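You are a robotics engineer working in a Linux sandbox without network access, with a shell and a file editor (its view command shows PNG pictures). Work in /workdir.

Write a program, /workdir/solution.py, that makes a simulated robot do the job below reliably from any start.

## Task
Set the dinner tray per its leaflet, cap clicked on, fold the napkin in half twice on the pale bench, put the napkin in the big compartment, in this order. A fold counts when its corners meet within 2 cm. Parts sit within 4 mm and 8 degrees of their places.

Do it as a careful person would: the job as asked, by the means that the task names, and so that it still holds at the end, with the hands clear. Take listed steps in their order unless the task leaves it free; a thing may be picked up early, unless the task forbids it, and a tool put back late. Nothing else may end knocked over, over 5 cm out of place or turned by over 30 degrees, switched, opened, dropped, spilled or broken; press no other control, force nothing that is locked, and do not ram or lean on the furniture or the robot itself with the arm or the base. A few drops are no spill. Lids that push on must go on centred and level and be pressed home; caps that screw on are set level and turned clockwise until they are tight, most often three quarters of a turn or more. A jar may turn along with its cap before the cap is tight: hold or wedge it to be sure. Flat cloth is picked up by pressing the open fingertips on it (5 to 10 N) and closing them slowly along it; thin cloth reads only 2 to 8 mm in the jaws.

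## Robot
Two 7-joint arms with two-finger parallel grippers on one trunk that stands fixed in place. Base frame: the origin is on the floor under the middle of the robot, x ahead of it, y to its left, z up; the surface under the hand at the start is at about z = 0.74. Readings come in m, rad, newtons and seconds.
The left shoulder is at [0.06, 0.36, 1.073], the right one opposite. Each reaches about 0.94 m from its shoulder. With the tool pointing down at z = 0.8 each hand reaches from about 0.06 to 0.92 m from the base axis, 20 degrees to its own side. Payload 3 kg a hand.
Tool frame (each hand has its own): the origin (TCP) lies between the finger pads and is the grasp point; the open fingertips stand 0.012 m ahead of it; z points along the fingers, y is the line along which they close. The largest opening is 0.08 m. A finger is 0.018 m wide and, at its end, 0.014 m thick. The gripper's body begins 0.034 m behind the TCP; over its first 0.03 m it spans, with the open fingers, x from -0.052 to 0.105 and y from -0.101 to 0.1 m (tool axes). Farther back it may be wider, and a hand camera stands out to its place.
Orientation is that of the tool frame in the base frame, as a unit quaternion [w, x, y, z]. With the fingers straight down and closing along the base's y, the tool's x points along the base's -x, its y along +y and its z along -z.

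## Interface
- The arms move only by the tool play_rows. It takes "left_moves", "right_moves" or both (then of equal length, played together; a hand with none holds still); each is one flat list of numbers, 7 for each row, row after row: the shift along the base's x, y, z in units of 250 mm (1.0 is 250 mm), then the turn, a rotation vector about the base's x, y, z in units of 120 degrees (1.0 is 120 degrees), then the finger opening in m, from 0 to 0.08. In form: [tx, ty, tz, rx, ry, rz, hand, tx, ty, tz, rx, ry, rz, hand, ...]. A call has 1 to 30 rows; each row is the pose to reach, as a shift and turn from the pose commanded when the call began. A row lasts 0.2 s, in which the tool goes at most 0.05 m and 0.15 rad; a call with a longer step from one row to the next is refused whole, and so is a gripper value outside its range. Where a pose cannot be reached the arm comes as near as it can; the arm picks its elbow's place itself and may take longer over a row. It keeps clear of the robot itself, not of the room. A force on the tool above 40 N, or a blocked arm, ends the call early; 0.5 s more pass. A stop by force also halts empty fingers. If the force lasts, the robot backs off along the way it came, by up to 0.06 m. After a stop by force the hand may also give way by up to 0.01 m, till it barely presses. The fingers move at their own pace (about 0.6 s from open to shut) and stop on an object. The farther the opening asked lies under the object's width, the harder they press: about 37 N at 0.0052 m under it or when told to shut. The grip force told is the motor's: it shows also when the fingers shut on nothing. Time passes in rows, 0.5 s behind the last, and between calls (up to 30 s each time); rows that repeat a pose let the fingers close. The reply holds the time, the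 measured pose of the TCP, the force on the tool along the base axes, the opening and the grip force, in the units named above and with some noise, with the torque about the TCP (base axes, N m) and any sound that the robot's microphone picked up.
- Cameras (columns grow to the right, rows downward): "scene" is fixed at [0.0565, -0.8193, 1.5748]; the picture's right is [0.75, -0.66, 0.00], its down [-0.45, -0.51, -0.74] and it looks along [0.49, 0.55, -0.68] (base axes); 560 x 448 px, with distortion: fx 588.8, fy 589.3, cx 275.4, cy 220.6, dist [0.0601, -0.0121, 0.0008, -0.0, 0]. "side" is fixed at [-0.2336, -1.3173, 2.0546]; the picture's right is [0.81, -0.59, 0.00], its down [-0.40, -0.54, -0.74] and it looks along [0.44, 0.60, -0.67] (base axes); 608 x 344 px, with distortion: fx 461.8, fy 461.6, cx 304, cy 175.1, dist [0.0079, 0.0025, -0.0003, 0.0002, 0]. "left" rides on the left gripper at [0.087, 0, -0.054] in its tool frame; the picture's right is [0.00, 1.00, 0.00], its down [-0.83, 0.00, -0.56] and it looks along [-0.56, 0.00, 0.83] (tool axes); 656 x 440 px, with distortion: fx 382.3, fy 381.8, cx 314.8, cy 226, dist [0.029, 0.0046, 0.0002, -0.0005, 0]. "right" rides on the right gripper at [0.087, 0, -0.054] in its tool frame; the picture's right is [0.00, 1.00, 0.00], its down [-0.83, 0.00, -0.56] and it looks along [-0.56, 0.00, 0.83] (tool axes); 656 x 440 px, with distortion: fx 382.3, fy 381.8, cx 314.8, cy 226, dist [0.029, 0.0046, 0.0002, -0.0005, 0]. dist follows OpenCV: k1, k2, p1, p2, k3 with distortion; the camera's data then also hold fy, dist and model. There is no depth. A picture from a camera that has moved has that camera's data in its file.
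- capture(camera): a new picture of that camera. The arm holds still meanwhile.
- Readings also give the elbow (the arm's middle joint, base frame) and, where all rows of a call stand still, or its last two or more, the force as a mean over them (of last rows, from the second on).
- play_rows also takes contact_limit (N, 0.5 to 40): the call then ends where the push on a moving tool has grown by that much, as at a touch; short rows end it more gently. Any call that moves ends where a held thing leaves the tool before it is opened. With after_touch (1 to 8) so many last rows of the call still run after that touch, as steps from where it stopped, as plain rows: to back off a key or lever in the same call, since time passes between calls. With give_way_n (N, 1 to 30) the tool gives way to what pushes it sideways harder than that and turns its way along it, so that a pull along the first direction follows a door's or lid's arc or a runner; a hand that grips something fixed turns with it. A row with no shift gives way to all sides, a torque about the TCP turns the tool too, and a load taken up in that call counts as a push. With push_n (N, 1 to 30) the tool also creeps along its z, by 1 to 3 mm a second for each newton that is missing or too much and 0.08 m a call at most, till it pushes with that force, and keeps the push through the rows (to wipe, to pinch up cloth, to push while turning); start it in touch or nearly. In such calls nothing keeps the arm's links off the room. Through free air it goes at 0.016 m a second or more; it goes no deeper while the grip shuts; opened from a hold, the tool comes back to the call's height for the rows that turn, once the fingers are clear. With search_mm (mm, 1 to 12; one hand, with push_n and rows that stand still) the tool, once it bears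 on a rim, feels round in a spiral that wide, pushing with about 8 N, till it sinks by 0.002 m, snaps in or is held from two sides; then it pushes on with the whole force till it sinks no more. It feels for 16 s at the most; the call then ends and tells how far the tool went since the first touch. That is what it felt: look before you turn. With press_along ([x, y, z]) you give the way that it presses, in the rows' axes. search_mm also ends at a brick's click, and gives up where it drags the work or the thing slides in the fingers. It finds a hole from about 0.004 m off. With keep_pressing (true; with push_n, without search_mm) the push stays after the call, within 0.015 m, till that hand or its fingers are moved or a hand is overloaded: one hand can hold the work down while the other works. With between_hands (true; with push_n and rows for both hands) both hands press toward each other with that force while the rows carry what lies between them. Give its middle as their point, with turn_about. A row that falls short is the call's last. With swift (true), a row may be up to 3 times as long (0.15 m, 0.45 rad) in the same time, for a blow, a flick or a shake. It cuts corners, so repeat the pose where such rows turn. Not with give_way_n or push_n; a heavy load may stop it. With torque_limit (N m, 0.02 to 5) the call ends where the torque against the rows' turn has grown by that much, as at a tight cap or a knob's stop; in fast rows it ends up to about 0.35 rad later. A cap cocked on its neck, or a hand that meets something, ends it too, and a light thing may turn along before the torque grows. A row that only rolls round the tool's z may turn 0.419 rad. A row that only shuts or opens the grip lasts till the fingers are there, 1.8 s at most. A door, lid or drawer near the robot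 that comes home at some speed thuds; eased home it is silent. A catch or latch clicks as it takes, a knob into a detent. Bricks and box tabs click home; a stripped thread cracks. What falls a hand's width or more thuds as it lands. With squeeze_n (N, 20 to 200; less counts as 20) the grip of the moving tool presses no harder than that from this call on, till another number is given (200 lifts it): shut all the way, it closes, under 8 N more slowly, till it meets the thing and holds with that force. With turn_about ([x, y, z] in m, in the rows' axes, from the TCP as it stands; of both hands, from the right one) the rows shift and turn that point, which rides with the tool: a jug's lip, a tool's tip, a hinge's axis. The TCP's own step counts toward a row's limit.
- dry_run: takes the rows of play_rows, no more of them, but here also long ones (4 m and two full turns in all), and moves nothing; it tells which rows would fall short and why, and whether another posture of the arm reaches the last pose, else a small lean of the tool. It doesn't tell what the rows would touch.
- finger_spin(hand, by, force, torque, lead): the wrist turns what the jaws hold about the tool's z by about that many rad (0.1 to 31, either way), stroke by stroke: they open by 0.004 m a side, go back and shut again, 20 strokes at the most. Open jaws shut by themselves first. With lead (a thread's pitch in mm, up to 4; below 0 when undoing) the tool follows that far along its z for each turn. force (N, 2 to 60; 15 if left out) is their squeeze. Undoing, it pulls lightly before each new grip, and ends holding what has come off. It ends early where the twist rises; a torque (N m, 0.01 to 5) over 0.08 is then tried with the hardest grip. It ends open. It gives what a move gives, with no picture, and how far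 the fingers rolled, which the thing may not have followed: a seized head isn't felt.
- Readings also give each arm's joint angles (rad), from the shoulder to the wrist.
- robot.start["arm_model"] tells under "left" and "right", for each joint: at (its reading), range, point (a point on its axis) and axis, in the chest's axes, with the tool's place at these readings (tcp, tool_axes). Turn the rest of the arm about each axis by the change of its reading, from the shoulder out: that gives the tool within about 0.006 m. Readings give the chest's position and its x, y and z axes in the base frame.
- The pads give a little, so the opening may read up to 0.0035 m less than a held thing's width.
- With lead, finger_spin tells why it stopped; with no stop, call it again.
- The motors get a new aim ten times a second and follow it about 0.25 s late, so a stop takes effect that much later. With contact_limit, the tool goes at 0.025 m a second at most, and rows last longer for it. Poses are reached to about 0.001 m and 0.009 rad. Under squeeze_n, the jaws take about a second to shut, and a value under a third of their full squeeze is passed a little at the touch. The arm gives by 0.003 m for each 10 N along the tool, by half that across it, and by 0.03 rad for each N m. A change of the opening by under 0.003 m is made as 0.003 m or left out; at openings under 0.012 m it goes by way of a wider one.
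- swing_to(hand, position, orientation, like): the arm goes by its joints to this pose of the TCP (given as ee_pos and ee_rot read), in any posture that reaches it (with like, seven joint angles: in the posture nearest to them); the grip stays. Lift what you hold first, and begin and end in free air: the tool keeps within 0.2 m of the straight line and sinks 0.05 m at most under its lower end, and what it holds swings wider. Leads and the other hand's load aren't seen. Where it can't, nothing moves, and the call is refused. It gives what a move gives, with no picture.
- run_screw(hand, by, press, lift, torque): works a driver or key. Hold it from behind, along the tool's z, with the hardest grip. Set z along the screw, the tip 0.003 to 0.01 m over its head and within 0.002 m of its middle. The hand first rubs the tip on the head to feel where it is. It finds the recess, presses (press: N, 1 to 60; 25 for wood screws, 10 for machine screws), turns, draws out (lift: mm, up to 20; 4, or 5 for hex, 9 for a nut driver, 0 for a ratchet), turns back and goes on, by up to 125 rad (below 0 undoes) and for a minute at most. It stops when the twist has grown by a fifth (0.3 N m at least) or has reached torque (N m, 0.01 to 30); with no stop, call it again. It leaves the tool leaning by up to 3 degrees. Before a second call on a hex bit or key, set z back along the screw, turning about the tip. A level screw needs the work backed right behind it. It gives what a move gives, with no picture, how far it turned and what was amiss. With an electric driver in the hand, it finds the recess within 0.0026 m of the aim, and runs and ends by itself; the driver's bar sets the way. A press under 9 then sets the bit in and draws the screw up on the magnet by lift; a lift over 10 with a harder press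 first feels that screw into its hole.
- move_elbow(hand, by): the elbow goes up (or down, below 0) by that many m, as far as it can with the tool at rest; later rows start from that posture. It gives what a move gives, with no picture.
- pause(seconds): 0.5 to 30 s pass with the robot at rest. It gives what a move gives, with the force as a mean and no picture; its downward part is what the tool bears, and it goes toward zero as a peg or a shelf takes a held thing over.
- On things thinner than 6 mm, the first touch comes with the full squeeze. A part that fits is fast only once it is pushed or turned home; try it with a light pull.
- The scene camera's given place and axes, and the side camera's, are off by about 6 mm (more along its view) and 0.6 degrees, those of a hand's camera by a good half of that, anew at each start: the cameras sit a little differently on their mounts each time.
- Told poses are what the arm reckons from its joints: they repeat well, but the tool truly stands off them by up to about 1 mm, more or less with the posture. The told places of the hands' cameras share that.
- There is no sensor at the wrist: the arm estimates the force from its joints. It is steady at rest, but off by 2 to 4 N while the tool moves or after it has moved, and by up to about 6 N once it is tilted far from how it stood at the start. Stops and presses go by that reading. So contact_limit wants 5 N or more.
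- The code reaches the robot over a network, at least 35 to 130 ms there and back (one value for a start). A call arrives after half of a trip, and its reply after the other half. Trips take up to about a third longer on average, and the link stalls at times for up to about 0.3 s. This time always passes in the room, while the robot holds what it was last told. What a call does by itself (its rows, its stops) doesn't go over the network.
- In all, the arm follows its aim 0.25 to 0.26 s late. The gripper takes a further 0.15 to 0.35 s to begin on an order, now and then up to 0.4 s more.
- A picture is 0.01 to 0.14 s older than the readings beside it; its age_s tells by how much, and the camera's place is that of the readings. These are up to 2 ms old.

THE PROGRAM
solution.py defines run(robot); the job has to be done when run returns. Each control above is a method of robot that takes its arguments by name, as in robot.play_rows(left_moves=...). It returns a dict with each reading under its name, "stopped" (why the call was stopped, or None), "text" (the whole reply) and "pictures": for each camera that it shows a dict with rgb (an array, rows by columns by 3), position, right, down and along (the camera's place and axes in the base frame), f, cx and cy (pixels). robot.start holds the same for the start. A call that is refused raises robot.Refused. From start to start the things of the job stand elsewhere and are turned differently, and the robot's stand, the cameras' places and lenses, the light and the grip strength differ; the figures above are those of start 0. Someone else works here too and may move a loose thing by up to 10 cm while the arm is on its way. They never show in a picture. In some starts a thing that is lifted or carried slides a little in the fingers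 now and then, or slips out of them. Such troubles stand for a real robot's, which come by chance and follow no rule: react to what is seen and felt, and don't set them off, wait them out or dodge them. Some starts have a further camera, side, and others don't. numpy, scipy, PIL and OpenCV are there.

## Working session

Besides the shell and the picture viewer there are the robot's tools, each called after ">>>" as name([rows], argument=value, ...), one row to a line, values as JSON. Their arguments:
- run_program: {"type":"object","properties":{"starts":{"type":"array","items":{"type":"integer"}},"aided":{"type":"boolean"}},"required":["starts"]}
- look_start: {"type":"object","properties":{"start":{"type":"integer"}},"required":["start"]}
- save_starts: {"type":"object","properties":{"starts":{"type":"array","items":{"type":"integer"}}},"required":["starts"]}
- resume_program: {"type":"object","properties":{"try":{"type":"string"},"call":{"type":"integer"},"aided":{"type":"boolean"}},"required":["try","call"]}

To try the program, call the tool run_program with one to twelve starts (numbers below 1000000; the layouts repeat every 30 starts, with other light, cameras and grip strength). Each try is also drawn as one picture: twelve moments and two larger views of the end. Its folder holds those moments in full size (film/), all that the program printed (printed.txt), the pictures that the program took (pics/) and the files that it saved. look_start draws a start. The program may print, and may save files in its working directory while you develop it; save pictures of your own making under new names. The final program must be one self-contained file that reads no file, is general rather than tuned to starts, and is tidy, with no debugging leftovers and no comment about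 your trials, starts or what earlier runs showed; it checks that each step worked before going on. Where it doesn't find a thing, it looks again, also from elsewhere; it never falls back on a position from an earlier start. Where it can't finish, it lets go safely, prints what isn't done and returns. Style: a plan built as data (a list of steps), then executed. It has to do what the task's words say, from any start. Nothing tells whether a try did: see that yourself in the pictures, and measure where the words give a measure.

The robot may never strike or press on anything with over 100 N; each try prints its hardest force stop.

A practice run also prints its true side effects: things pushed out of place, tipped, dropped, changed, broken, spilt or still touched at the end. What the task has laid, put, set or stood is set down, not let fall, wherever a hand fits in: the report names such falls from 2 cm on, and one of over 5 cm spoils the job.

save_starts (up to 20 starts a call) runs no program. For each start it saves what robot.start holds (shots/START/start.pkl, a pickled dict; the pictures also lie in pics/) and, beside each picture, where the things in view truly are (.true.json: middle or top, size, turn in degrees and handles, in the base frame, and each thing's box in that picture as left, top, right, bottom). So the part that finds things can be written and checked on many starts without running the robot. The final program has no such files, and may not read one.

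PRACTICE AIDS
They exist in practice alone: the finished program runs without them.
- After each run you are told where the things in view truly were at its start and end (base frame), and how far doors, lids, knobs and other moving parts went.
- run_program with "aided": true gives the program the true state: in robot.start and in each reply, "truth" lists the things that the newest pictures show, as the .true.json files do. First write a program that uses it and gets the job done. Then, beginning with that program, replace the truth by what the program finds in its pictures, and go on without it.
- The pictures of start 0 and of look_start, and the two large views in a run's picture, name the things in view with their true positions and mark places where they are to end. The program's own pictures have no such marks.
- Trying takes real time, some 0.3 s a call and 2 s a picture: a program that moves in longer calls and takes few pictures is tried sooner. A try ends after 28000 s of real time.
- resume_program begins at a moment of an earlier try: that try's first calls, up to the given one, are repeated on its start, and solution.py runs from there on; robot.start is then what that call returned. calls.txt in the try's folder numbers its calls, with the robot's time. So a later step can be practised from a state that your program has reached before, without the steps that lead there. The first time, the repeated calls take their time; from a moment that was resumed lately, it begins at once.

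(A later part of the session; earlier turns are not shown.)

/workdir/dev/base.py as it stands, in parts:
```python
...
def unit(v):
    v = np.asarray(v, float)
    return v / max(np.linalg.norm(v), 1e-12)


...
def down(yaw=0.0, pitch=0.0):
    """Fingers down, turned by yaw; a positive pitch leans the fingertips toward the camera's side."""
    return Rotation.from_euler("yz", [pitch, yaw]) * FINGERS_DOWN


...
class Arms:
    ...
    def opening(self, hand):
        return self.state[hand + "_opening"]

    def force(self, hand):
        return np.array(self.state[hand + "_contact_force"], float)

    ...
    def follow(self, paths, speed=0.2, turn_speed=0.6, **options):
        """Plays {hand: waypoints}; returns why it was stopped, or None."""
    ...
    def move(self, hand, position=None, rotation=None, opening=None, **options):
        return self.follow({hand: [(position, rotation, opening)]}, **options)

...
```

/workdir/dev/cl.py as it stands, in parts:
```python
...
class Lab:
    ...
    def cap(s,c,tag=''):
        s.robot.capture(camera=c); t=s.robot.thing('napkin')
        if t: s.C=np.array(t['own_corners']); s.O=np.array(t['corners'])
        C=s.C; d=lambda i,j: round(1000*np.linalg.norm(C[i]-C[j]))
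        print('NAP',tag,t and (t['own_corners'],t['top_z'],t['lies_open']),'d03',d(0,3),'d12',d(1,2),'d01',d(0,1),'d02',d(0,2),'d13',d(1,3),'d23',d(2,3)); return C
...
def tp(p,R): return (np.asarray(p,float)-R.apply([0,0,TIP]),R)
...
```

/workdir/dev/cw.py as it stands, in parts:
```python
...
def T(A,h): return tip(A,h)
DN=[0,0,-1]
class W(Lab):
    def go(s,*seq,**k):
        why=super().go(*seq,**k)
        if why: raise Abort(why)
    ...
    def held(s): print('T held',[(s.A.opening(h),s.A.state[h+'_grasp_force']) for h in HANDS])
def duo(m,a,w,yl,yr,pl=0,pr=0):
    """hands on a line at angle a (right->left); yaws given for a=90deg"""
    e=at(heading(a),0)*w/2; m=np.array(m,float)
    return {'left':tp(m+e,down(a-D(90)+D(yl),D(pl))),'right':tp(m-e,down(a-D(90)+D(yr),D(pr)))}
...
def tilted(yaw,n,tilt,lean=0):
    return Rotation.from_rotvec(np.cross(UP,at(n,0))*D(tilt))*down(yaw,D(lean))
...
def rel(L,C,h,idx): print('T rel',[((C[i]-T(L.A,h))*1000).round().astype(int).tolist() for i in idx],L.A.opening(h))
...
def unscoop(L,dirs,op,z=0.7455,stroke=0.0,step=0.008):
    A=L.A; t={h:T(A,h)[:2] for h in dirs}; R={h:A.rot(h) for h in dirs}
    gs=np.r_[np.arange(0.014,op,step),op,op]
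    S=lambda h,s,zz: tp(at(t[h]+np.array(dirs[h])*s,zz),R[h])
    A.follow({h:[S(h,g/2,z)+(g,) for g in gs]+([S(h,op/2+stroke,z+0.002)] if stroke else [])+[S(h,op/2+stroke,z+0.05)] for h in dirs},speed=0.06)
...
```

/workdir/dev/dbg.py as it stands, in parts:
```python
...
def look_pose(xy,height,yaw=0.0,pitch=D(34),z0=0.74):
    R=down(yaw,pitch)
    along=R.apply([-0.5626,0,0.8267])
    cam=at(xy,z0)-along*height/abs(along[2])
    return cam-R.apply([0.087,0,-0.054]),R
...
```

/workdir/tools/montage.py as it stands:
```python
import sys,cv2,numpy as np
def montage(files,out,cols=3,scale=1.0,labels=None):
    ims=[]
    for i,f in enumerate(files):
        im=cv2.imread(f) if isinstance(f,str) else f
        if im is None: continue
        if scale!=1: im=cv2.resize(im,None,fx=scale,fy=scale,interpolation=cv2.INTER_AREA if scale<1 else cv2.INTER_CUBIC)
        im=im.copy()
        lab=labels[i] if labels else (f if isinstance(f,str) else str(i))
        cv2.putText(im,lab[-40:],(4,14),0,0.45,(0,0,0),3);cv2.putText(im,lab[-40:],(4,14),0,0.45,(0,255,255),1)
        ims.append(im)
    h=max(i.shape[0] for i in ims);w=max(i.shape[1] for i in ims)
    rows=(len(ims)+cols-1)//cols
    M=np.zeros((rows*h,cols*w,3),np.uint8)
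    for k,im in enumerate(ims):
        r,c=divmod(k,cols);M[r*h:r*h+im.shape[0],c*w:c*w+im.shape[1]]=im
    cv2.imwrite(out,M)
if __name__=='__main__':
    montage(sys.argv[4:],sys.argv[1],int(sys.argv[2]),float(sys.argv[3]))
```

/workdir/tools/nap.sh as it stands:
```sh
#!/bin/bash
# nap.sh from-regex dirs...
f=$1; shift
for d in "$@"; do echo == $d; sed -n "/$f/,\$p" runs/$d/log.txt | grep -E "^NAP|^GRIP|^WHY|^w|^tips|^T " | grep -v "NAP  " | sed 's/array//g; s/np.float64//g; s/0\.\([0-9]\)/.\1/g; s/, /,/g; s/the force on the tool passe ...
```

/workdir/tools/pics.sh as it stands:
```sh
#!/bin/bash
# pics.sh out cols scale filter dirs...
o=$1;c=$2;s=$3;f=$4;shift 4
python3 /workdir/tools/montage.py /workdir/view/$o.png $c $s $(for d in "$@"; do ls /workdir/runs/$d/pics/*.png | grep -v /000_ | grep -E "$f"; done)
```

View /workdir/view/out.png

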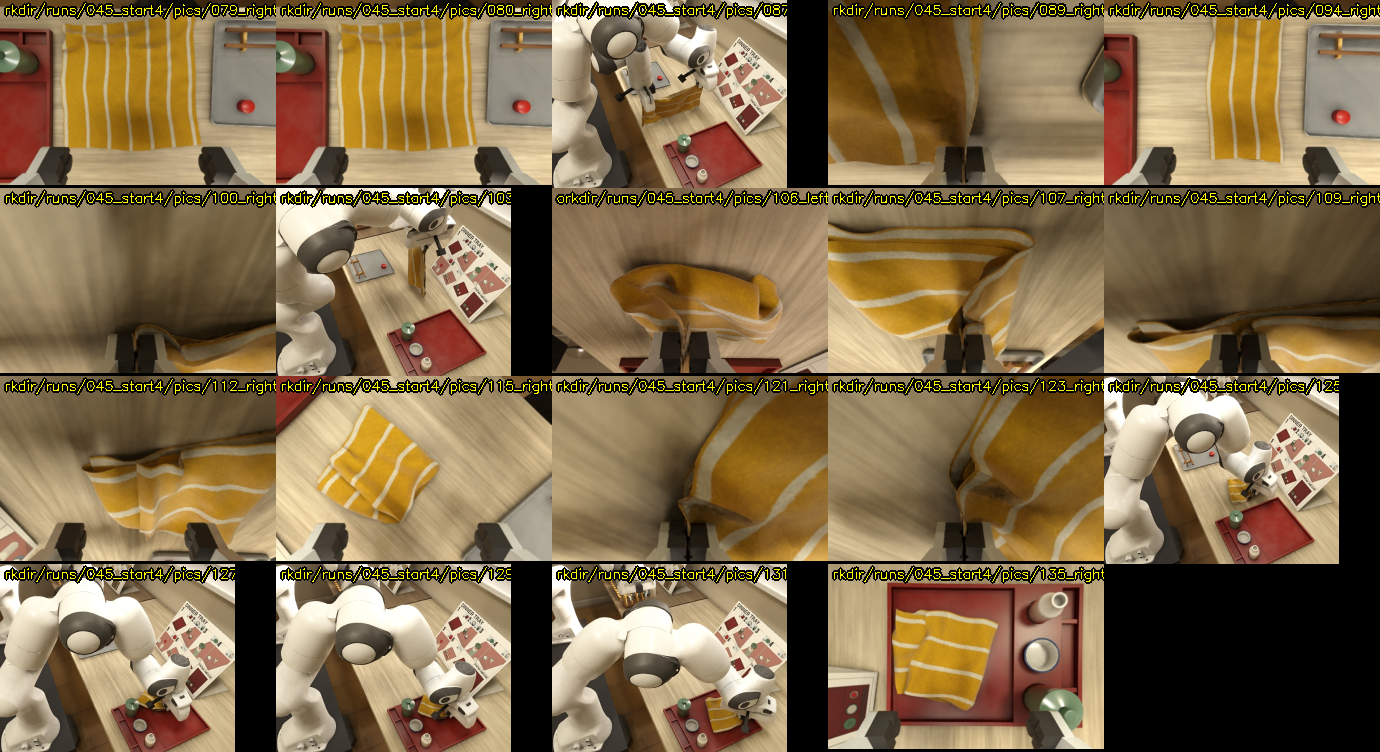

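```bash
cd /workdir
cat >> dev/cw.py <<'EOF'
def scoop(L,spots,op=0.054,bite=0.042,push=12,tilt=(1.3,3.0),step=0.004):
    """spots: hand -> (edge point, outward n, yaw, lean)"""
    A=L.A
    P={h:np.array(s[0])+(op/2-bite)*np.array(s[1]) for h,s in spots.items()}
    R=lambda h,t: tilted(spots[h][2],spots[h][1],t,spots[h][3])
    A.follow({h:[tp(at(P[h],0.79),R(h,tilt[0]))+(op,),tp(at(P[h],0.765),R(h,tilt[0]))] for h in spots})
    A.follow({h:[tp(at(P[h],0.7465),R(h,tilt[0]))] for h in spots},speed=0.06)
    gs=np.r_[[op]*6,np.arange(op-step,0.0119,-step),0.006,0,0,0]
    why=A.follow({h:[tp(at(P[h]-np.array(s[1])*(op-max(g,0.003))/2,0.7465),R(h,np.interp(g,[0.012,op],tilt[::-1])))+(g,) for g in gs] for h,s in spots.items()},push_n=push,press_along=DN)
    print('GRIP',why and why[:60],[(h,A.force(h)[2],A.opening(h),A.state[h+'_grasp_force'],T(A,h).round(4)) for h in spots])
def foldD2(L,C,bite=0.042,side=0.012,x0=0.60,ll=-15,lr=0,y=-0.19,ahead=0.030,tilt=(1.3,3.0),back=0.135):
    A=L.A; O=L.O; op=bite+0.012
    far=np.argsort(-C[:,0])[:2]; free=[i for i in range(4) if i not in far]
    n=unit(C[far,:2].mean(0)-C[free,:2].mean(0)); u=np.array([-n[1],n[0]]); a=math.atan2(u[1],u[0])
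    er=n*max(C[far,:2]@n)+u*(max(C[far,:2]@u)+side)
    k=O[np.argmax(O[:,0]+O[:,1]),:2]; el=n*(k@n)+u*(k@u-side-0.002)
    sp={'left':(el,n,a-D(180),ll),'right':(er,n,a,lr)}; print('w2',el,er)
    m=(el+er)/2-0.02*n
    L.go({h:v+(op,) for h,v in duo(at(m,0.90),a,0.3,-90,90,ll,lr).items()},duo(at(m,0.82),a,0.15,-90,90,ll,lr))
    scoop(L,sp,op,bite,12,tilt); C=L.cap('right'); rel(L,C,'right',far)
    d=T(A,'left')-T(A,'right'); a=math.atan2(d[1],d[0]); w=np.linalg.norm(d[:2]); m=(T(A,'left')+T(A,'right'))/2
    Q=lambda x,y,z,a=D(90),pl=-14,pr=-14: duo([x,y,z],a,w,-90,90,pl,pr)
    L.go(Q(*m[:2],0.77,a,ll,lr),Q(0.52,y,0.88),Q(0.51,y,1.05),Q(x0,y,1.05),speed=0.12)
    L.held(); C=L.cap('scene','hang2')
    L.go(Q(x0,y,1.025),Q(x0-0.05,y,0.995),Q(x0-0.19,y,0.885),Q(x0-back,y,0.88),speed=0.1)
    L.cap('left'); C=L.cap('right','before2'); rel(L,C,'right',far)
    off=C[far,1].mean()-T(A,'right')[1]
    t=C[free,:2].mean(0)+[-ahead,-off+w/2]
    L.go(Q(t[0]-0.035,t[1],0.805),speed=0.08); C=L.cap('right','mid2')
    t=C[free,:2].mean(0)+[-ahead,-off+w/2]
    L.go(Q(t[0]-0.008,t[1],0.765),Q(*t,0.751),speed=0.08)
    L.cap('right','down2'); print('tips',T(A,'left'),T(A,'right'))
    unscoop(L,{h:(1,0) for h in HANDS},bite+0.02,0.751)
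    L.cap('right')
    L.go({'left':tp([0.45,0.15,1.0],down(D(-90)))})
    A.move('right',*look_pose((0.52,-0.2),0.28,D(45)),0.08)
    return L.cap('right','fold2')
def transfer(L,C,bite=0.045,tilt=(2.2,5),path=((0.59,-0.34),(0.57,-0.48),(0.565,-0.51),(0.615,-0.56))):
    A=L.A; h='right'; n=unit([1,-1]); u=np.array([n[1],-n[0]]); op=bite+0.012
    e=n*max(C[:,:2]@n)+u*np.mean(C[:,:2]@u)
    A.move(h,at(e,0.84),down(D(45)),op)
    scoop(L,{h:(e,n,D(45),0)},op,bite,12,tilt); C=L.cap(h); rel(L,C,h,range(4))
    A.follow({h:[tp(at(T(A,h),0.768),down(D(45)))]},speed=0.05); C=L.cap(h); rel(L,C,h,range(4))
    A.follow({h:[tp(at(p,0.768),down(D(yw))) for p,yw in zip(path,[25,0,10,45])]+[tp(at(path[-1],0.7555),down(D(45)))]},speed=0.08); L.cap(h,'dragged')
    unscoop(L,{h:n},bite+0.005,0.7555)
    A.move(h,*look_pose((0.576,-0.525),0.3,D(90)),0.08)
    return L.cap(h,'end')
EOF
cat > solution.py <<'EOF'
import sys; sys.path.insert(0,'/workdir/dev')
from cw import *
def run(robot):
    L=W(robot)
    try:
        C=L.cap('right','s')
        C=foldD2(L,C); print('T fold2 at call',L.robot.n)
        C=transfer(L,C)
    except Abort as e: print('WHY abort',e)
EOF
```

```text
(no output)
```

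>>> resume_program(try="045_start4", call=72, aided=true)

```text
start 4: the program ran to its end; ended at 209 s after 32 calls; force stops 0; side effects: none; picture: runs/046_start4/film.png
truly, at the start (base frame, m): tea cup middle [0.45, 0.169, 0.78], turned -92.0 degrees; dipping dish middle [0.447, 0.087, 0.757], turned -92.0 degrees; vinegar flask middle [0.444, 0.012, 0.779], turned -92.0 degrees; tea cup lid middle [0.526, 0.127, 0.758], turned -92.0 degrees; walnut chopstick middle [0.358, 0.093, 0.759], turned -92.0 degrees; walnut chopstick middle [0.392, 0.091, 0.759], turned -92.0 degrees; flask cap middle [0.523, 0.037, 0.754], turned -92.0 degrees; napkin middle [0.672, 0.264, 0.757], its own corners [[0.613, 0.327, 0.741], [0.594, 0.187, 0.741], [0.751, 0.198, 0.741], [0.734, 0.344, 0.741]], 25% lying open; pale bench top [0.696, -0.25, 0.74], turned -90.0 degrees; big compartment top [0.576, -0.525, 0.745], turned -90.0 degrees; grey prep tray middle [0.45, 0.089, 0.748], turned -92.0 degrees; dinner tray leaflet middle [0.847, -0.306, 0.873], turned -97.0 degrees; dinner tray middle [0.521, -0.525, 0.748], turned -90.0 degrees; bamboo peg middle [0.509, 0.525, 0.791], turned -90.0 degrees; bamboo peg middle [0.465, 0.525, 0.791], turned -90.0 degrees; bamboo peg middle [0.553, 0.525, 0.791], turned -90.0 degrees
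truly, at the end (base frame, m): tea cup middle [0.428, -0.45, 0.781], turned -92.0 degrees; dipping dish middle [0.428, -0.525, 0.758], turned -52.0 degrees; vinegar flask middle [0.429, -0.6, 0.78], turned -47.0 degrees; tea cup lid middle [0.428, -0.45, 0.825], turned -122.0 degrees; walnut chopstick middle [0.358, 0.093, 0.759], turned -92.0 degrees; walnut chopstick middle [0.392, 0.091, 0.759], turned -92.0 degrees; flask cap middle [0.523, 0.037, 0.754], turned -92.0 degrees; napkin middle [0.575, -0.508, 0.751], its own corners [[0.631, -0.557, 0.747], [0.601, -0.552, 0.745], [0.639, -0.581, 0.766], [0.614, -0.58, 0.748]], 26% lying open; pale bench top [0.696, -0.25, 0.74], turned -90.0 degrees; big compartment top [0.576, -0.525, 0.745], turned -90.0 degrees; dinner tray middle [0.521, -0.525, 0.748], turned -90.0 degrees; grey prep tray middle [0.45, 0.089, 0.748], turned -92.0 degrees; dinner tray leaflet middle [0.847, -0.306, 0.873], turned -97.0 degrees; bamboo peg middle [0.465, 0.525, 0.791], turned -90.0 degrees; bamboo peg middle [0.509, 0.525, 0.791], turned -90.0 degrees
```

```bash
cd /workdir; tools/nap.sh . 046_start4; grep SHORT runs/046_start4/log.txt | cut -c1-400; tools/pics.sh out 4 0.5 . 046_start4
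```

```text
== 046_start4
NAP s [[.296,-.234,.744],[.306,-.237,.752],[.621,-.24,.742],[.617,-.239,.741]],.757,.51 d03 321 d12 315 d01 13 d02 325 d13 311 d23 4
w2 [ .6248 -.098 ] [ .6212 -.2271]
GRIP None ['left',12.6,.0055,8.2,[ .5879,-.0987, .7435],'right',11.6,.0055,9.7,[ .5833,-.2254, .7418]]
T rel [[2,-14,1],[3,-3,7]] .0055
T held [.0051,4.5,.0023,43.5]
NAP hang2 [[.617,-.263,.741],[.606,-.279,.768],[.598,-.267,1.041],[.598,-.258,1.05]],1.063,.08 d03 310 d12 273 d01 33 d02 301 d13 283 d23 13
NAP before2 [[.597,-.267,.741],[.595,-.278,.741],[.466,-.267,.877],[.466,-.258,.885]],.898,.25 d03 195 d12 188 d01 11 d02 189 d13 194 d23 12
T rel [[0,-13,-2],[0,-4,6]] .0023
NAP mid2 [[.597,-.266,.741],[.595,-.278,.741],[.531,-.277,.802],[.532,-.268,.811]],.824,.27 d03 96 d12 88 d01 12 d02 91 d13 95 d23 13
NAP down2 [[.607,-.267,.741],[.605,-.279,.741],[.566,-.277,.748],[.566,-.268,.757]],.77,.26 d03 44 d12 40 d01 12 d02 43 d13 44 d23 13
tips [ .5658 -.1367  .7511] [ .5657 -.2636  .7509]
NAP fold2 [[.609,-.267,.741],[.608,-.279,.741],[.576,-.277,.745],[.583,-.272,.745]],.769,.26 d03 27 d12 32 d01 12 d02 35 d13 26 d23 9
T fold2 at call 20
GRIP None ['right',11.5,.0028,8.7,[ .5749,-.2544, .7427]]
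T rel [[37,-12,-2],[13,-9,-3],[8,5,18],[-8,-9,-1]] .0028
T rel [[34,-18,-21],[8,-21,-21],[7,6,18],[-7,-9,-1]] .0025
NAP dragged [[.629,-.555,.747],[.6,-.552,.745],[.622,-.554,.774],[.608,-.569,.755]],.774,.25 d03 26 d12 36 d01 29 d02 28 d13 21 d23 28
NAP end [[.631,-.557,.747],[.601,-.552,.745],[.639,-.581,.766],[.614,-.58,.748]],.771,.26 d03 29 d12 52 d01 30 d02 32 d13 31 d23 31
```

View /workdir/view/out.png

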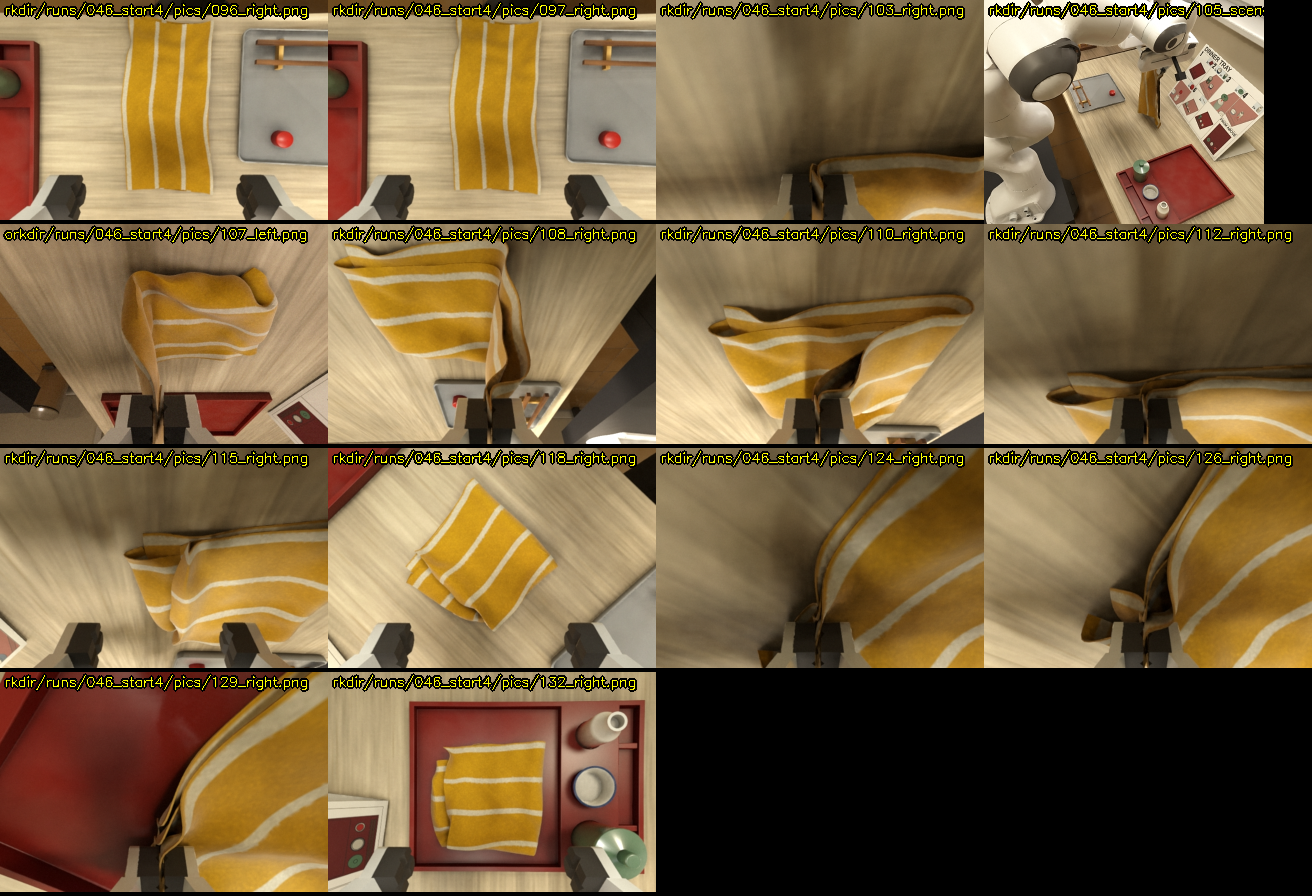

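```bash
cd /workdir; ls; ls dev tools; wc -l dev/*.py; cat solution.py
```

```text
dev
pics
runs
shots
solution.py
start0
tools
variant
view
dev:
__pycache__
base.py
cl.py
cw.py
dbg.py
kin.py

tools:
crop.py
log.sh
montage.py
nap.sh
pics.sh
  155 dev/base.py
   43 dev/cl.py
  407 dev/cw.py
   62 dev/dbg.py
   16 dev/kin.py
  683 total
import sys; sys.path.insert(0,'/workdir/dev')
from cw import *
def run(robot):
    L=W(robot)
    try:
        C=L.cap('right','s')
        C=foldD2(L,C); print('T fold2 at call',L.robot.n)
        C=transfer(L,C)
    except Abort as e: print('WHY abort',e)
```

```bash
cd /workdir; cat dev/base.py dev/cl.py dev/dbg.py
```

```text
import math

import cv2
import numpy as np
from scipy import ndimage
from scipy.optimize import least_squares
from scipy.spatial.transform import Rotation

HANDS = ("left", "right")
UP = np.array([0.0, 0.0, 1.0])
TIP = 0.012                 # the fingertips stand this far ahead of the TCP
WIDE = 0.08                 # the largest opening
ROW_TIME = 0.2
FINGERS_DOWN = Rotation.from_quat([0.0, 1.0, 0.0, 0.0])


class Failed(Exception):
    """A step that could not be done."""


def unit(v):
    v = np.asarray(v, float)
    return v / max(np.linalg.norm(v), 1e-12)


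def heading(angle):
    return np.array([math.cos(angle), math.sin(angle)])


def wrap(angle, period=2 * math.pi):
    return (angle + period / 2) % period - period / 2


def at(xy, z):
    return np.array([xy[0], xy[1], z], float)


def down(yaw=0.0, pitch=0.0):
    """Fingers down, turned by yaw; a positive pitch leans the fingertips toward the camera's side."""
    return Rotation.from_euler("yz", [pitch, yaw]) * FINGERS_DOWN


# ---------------------------------------------------------------- arms

class Arms:
    """Moves both hands through waypoints (position, orientation, opening)."""

    def __init__(self, robot):
        self.robot = robot
        self.state = robot.start
        self.grip = {hand: min(WIDE, robot.start[hand + "_opening"]) for hand in HANDS}

    def pos(self, hand):
        return np.array(self.state[hand + "_ee_pos"], float)

    def rot(self, hand):
        w, x, y, z = self.state[hand + "_ee_rot"]
        return Rotation.from_quat([x, y, z, w])

    def opening(self, hand):
        return self.state[hand + "_opening"]

    def force(self, hand):
        return np.array(self.state[hand + "_contact_force"], float)

    def call(self, name, **arguments):
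        reply = getattr(self.robot, name)(**arguments)
        if "left_ee_pos" in reply:
            self.state = reply
        return reply

    def _rows(self, paths, speed, turn_speed):
        """Cuts the legs between waypoints into rows, the same number for both hands."""
        last = {h: (self.pos(h), self.rot(h), self.grip[h]) for h in paths}
        rows = {h: [] for h in paths}
        for leg in zip(*paths.values()):
            goals, count = {}, 1
            for hand, waypoint in zip(paths, leg):
                given = tuple(waypoint) + (None,) * (3 - len(waypoint))
                p, r, g = (old if new is None else new for old, new in zip(last[hand], given))
                goals[hand] = (np.asarray(p, float), r, g)
                count = max(count, math.ceil(np.linalg.norm(p - last[hand][0]) / (speed * ROW_TIME)),
                            math.ceil((r * last[hand][1].inv()).magnitude() / (turn_speed * ROW_TIME)))
            for hand, (p, r, g) in goals.items():
                p0, r0, _ = last[hand]
                turn = (r * r0.inv()).as_rotvec()
                rows[hand] += [(p0 + (p - p0) * k / count, Rotation.from_rotvec(turn * k / count) * r0, g)
                               for k in range(1, count + 1)]
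            last = goals
        return rows

    def _flat(self, hand, rows):
        p0, r0 = self.pos(hand), self.rot(hand)
        flat = []
        for p, r, g in rows:
            flat += [*((p - p0) / 0.25), *((r * r0.inv()).as_rotvec() / math.radians(120)), np.clip(g, 0, WIDE)]
        return [float(v) for v in flat]

    def follow(self, paths, speed=0.2, turn_speed=0.6, **options):
        """Plays {hand: waypoints}; returns why it was stopped, or None."""
        rows = self._rows(paths, speed, turn_speed)
        total = len(next(iter(rows.values())))
        size = math.ceil(total / math.ceil(total / 30))
        for first in range(0, total, size):
            part = {h: r[first:first + size] for h, r in rows.items()}
            reply = self.call("play_rows", **{h + "_moves": self._flat(h, r) for h, r in part.items()}, **options)
            for hand, r in part.items():
                self.grip[hand] = r[-1][2]
            if reply["stopped"]:
                return reply["stopped"]
            if any(np.linalg.norm(self.pos(h) - r[-1][0]) > 0.015 or (self.rot(h) * r[-1][1].inv()).magnitude() > 0.08
                   for h, r in part.items()) and "push_n" not in options:
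                return "fell short"
        return None

    def move(self, hand, position=None, rotation=None, opening=None, **options):
        return self.follow({hand: [(position, rotation, opening)]}, **options)

    def shift(self, hand, by, **options):
        return self.move(hand, self.pos(hand) + by, **options)


# ---------------------------------------------------------------- pictures

class View:
    """A picture with its camera."""

    def __init__(self, picture):
        self.rgb = np.asarray(picture["rgb"])
        self.origin = np.array(picture["position"], float)
        axes = np.array([picture["right"], picture["down"], picture["along"]], float).T
        self.axes = Rotation.from_matrix(axes).as_matrix()
        self.f = np.array([picture["f"], picture.get("fy", picture["f"])], float)
        self.centre = np.array([picture["cx"], picture["cy"]], float)
        self.dist = np.array(picture.get("dist", np.zeros(5)), float)

    def project(self, points):
        q = (np.asarray(points, float) - self.origin) @ self.axes
        depth = np.maximum(q[..., 2], 1e-3)
        x, y = np.clip(q[..., 0] / depth, -1.6, 1.6), np.clip(q[..., 1] / depth, -1.6, 1.6)
        k1, k2, p1, p2, k3 = self.dist
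        r2 = x * x + y * y
        radial = 1 + r2 * (k1 + r2 * (k2 + r2 * k3))
        u = x * radial + 2 * p1 * x * y + p2 * (r2 + 2 * x * x)
        v = y * radial + p1 * (r2 + 2 * y * y) + 2 * p2 * x * y
        return np.stack([u, v], -1) * self.f + self.centre

    def rays(self, pixels):
        matrix = np.array([[self.f[0], 0, self.centre[0]], [0, self.f[1], self.centre[1]], [0, 0, 1]])
        flat = cv2.undistortPoints(np.asarray(pixels, float).reshape(-1, 1, 2), matrix, self.dist).reshape(-1, 2)
        return np.column_stack([flat, np.ones(len(flat))]) @ self.axes.T

    def on_plane(self, pixels, z):
        rays = self.rays(pixels)
        return self.origin + rays * ((z - self.origin[2]) / rays[:, 2])[:, None]
from dbg import *
class Lab:
    def __init__(s,robot):
        quiet(); s.robot=Spy(robot); s.A=Arms(s.robot)
        for h in HANDS:
            if s.A.grip[h]<0.011: s.A.grip[h]=0
    def cap(s,c,tag=''):
        s.robot.capture(camera=c); t=s.robot.thing('napkin')
        if t: s.C=np.array(t['own_corners']); s.O=np.array(t['corners'])
        C=s.C; d=lambda i,j: round(1000*np.linalg.norm(C[i]-C[j]))
        print('NAP',tag,t and (t['own_corners'],t['top_z'],t['lies_open']),'d03',d(0,3),'d12',d(1,2),'d01',d(0,1),'d02',d(0,2),'d13',d(1,3),'d23',d(2,3)); return C
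    def go(s,*seq,**k):
        why=s.A.follow({h:[q[h] for q in seq] for h in seq[0]},**k)
        if why: print('WHY',why)
        return why
    def pinch(s,spots,op=0.04,push=7,step=0.004):
        A=s.A
        A.follow({h:[(at(xy,0.84),R,op),(at(xy,0.772),)] for h,(xy,R) in spots.items()})
        for h,(xy,R) in spots.items(): A.move(h,at(xy,0.745),speed=0.025,contact_limit=6)
        A.follow({h:[(None,None,g) for g in np.r_[op,np.arange(op,0.0119,-step),0,0]] for h in spots},push_n=push)
        print('GRIP',[(A.opening(h),A.state[h+'_grasp_force']) for h in spots])
    def release(s,hands,op=0.04,push=4,step=0.006):
        A=s.A
        for h in hands: A.move(h,at(A.pos(h),0.745),speed=0.025,contact_limit=5)
        A.follow({h:[(None,None,g) for g in np.r_[0,np.arange(0.014,op,step),op,op]] for h in hands},push_n=push)
        A.follow({h:[(A.pos(h)+[0,0,0.02],),(A.pos(h)+[0,0,0.12],)] for h in hands},speed=0.1)
    def top(s,tag,xy=(0.5,-0.215),ht=0.36):
        if s.A.pos('left')[1]<0.1: s.A.move('left',[0.45,0.3,1.05],down(0))
        s.A.move('right',*look_pose(xy,ht),0.08); return s.cap('right',tag)
def tp(p,R): return (np.asarray(p,float)-R.apply([0,0,TIP]),R)
def pair(m,a,w,pl,pr):
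    e=at(heading(a),0)*w/2; m=np.array(m,float)
    return {'left':tp(m+e,down(a-D(180),D(pl))),'right':tp(m-e,down(a,D(pr)))}
def tip(A,h): return A.pos(h)+A.rot(h).apply([0,0,TIP])
def pinch2(L,spots,op,push=7):
    A=L.A
    A.follow({h:[tp(at(xy,0.80),R)+(op,),tp(at(xy,0.762),R)] for h,(xy,R) in spots.items()})
    for h,(xy,R) in spots.items(): A.move(h,*tp(at(xy,0.735),R),speed=0.025,contact_limit=6)
    A.follow({h:[(None,None,op)]*2+[(None,None,0)]*2 for h in spots},push_n=push,press_along=[0,0,-1])
    print('GRIP',[(A.opening(h),A.state[h+'_grasp_force'],tip(A,h).round(4)) for h in spots])
def letgo(L,hands,op):
    A=L.A
    A.follow({h:[(None,None,op),(A.pos(h)+[0,0,0.02],),(A.pos(h)+[0,0,0.12],)] for h in hands},speed=0.1)
import sys,time,json,os,pickle
sys.path.insert(0,'/workdir/dev'); sys.path.insert(0,'/workdir/tools')
import numpy as np, cv2
from base import *
np.set_printoptions(precision=4,suppress=True,linewidth=200)
class Spy:
    """logs calls"""
    def __init__(s,robot,verbose=True):
        s._r=robot; s.start=robot.start; s.Refused=robot.Refused; s.n=0; s.truth=robot.start.get('truth'); s.verbose=verbose; s.t0=time.time(); s.last=robot.start
    def __getattr__(s,name):
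        f=getattr(s._r,name)
        def g(**k):
            t=time.time()
            try: r=f(**k)
            except s.Refused as e:
                print('  REFUSED',name,e); raise
            s.n+=1
            if r.get('truth'): s.truth=r['truth']
            if 'left_ee_pos' in r: s.last=r
            if s.verbose:
                opts={a:b for a,b in k.items() if not a.endswith('_moves')}
                msg=f"  #{s.n} {name} {opts} rt={time.time()-t:.1f}"
                if 'left_ee_pos' in r and name!='capture':
                    msg+=f" t={r['time']}"
                    for h in HANDS:
                        if h+'_moves' in k or name!='play_rows':
                            msg+=f" | {h[0]}[{len(k.get(h+'_moves',[]))//7}] {r[h+'_ee_pos']} F{r[h+'_contact_force']} o={r[h+'_opening']} g={r[h+'_grasp_force']}"
                    extra=[l for l in r['text'].split('\n') if not l.startswith(('time','left_','right_','chest','left joints','right joints'))]
                    if extra: msg+=' || '+' / '.join(extra).replace('the force on the tool changed by as much as was asked; the commanded pose now lies on the row\'s line, as far along as the tool got','touch').replace('out of reach, approached as far as the arm can','SHORT')
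                elif name=='dry_run': msg+=r['text'].replace('\n',' / ')
                print(msg,flush=True)
            return r
        return g
    def thing(s,name):
        for t in s.truth or []:
            if t['name']==name: return t
def topview(v,x0,x1,y0,y1,z,res=0.001):
    X,Y=np.meshgrid(np.arange(x1,x0,-res),np.arange(y1,y0,-res),indexing='ij')
    uv=v.project(np.stack([X,Y,0*X+z],-1)).astype(np.float32)
    return cv2.remap(v.rgb,uv[...,0],uv[...,1],cv2.INTER_LINEAR)
def load_view(path):
    d=json.load(open(path[:-4]+'.json')); d['rgb']=cv2.imread(path)[...,::-1].copy(); return View(d)
D=math.radians
def start_no(): return int(os.getcwd().split('start')[-1].split('_')[0])
def look_pose(xy,height,yaw=0.0,pitch=D(34),z0=0.74):
    R=down(yaw,pitch)
    along=R.apply([-0.5626,0,0.8267])
    cam=at(xy,z0)-along*height/abs(along[2])
    return cam-R.apply([0.087,0,-0.054]),R
import builtins
def quiet():
    f=open('log.txt','w')
    def p(*a,**k):
        k.pop('flush',None); _print(*a,file=f,flush=True,**k)
    builtins.print=p
_print=builtins.print
def pinch(A,spots,opening=0.04,push=7):
    """spots: hand->(xy,R)"""
    A.follow({h:[(at(xy,0.82),R,opening),(at(xy,0.762),)] for h,(xy,R) in spots.items()})
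    for h,(xy,R) in spots.items():
        A.move(h,at(xy,0.745),speed=0.02,contact_limit=6)
    A.follow({h:[(None,None,0)]*2 for h in spots},push_n=push)
```

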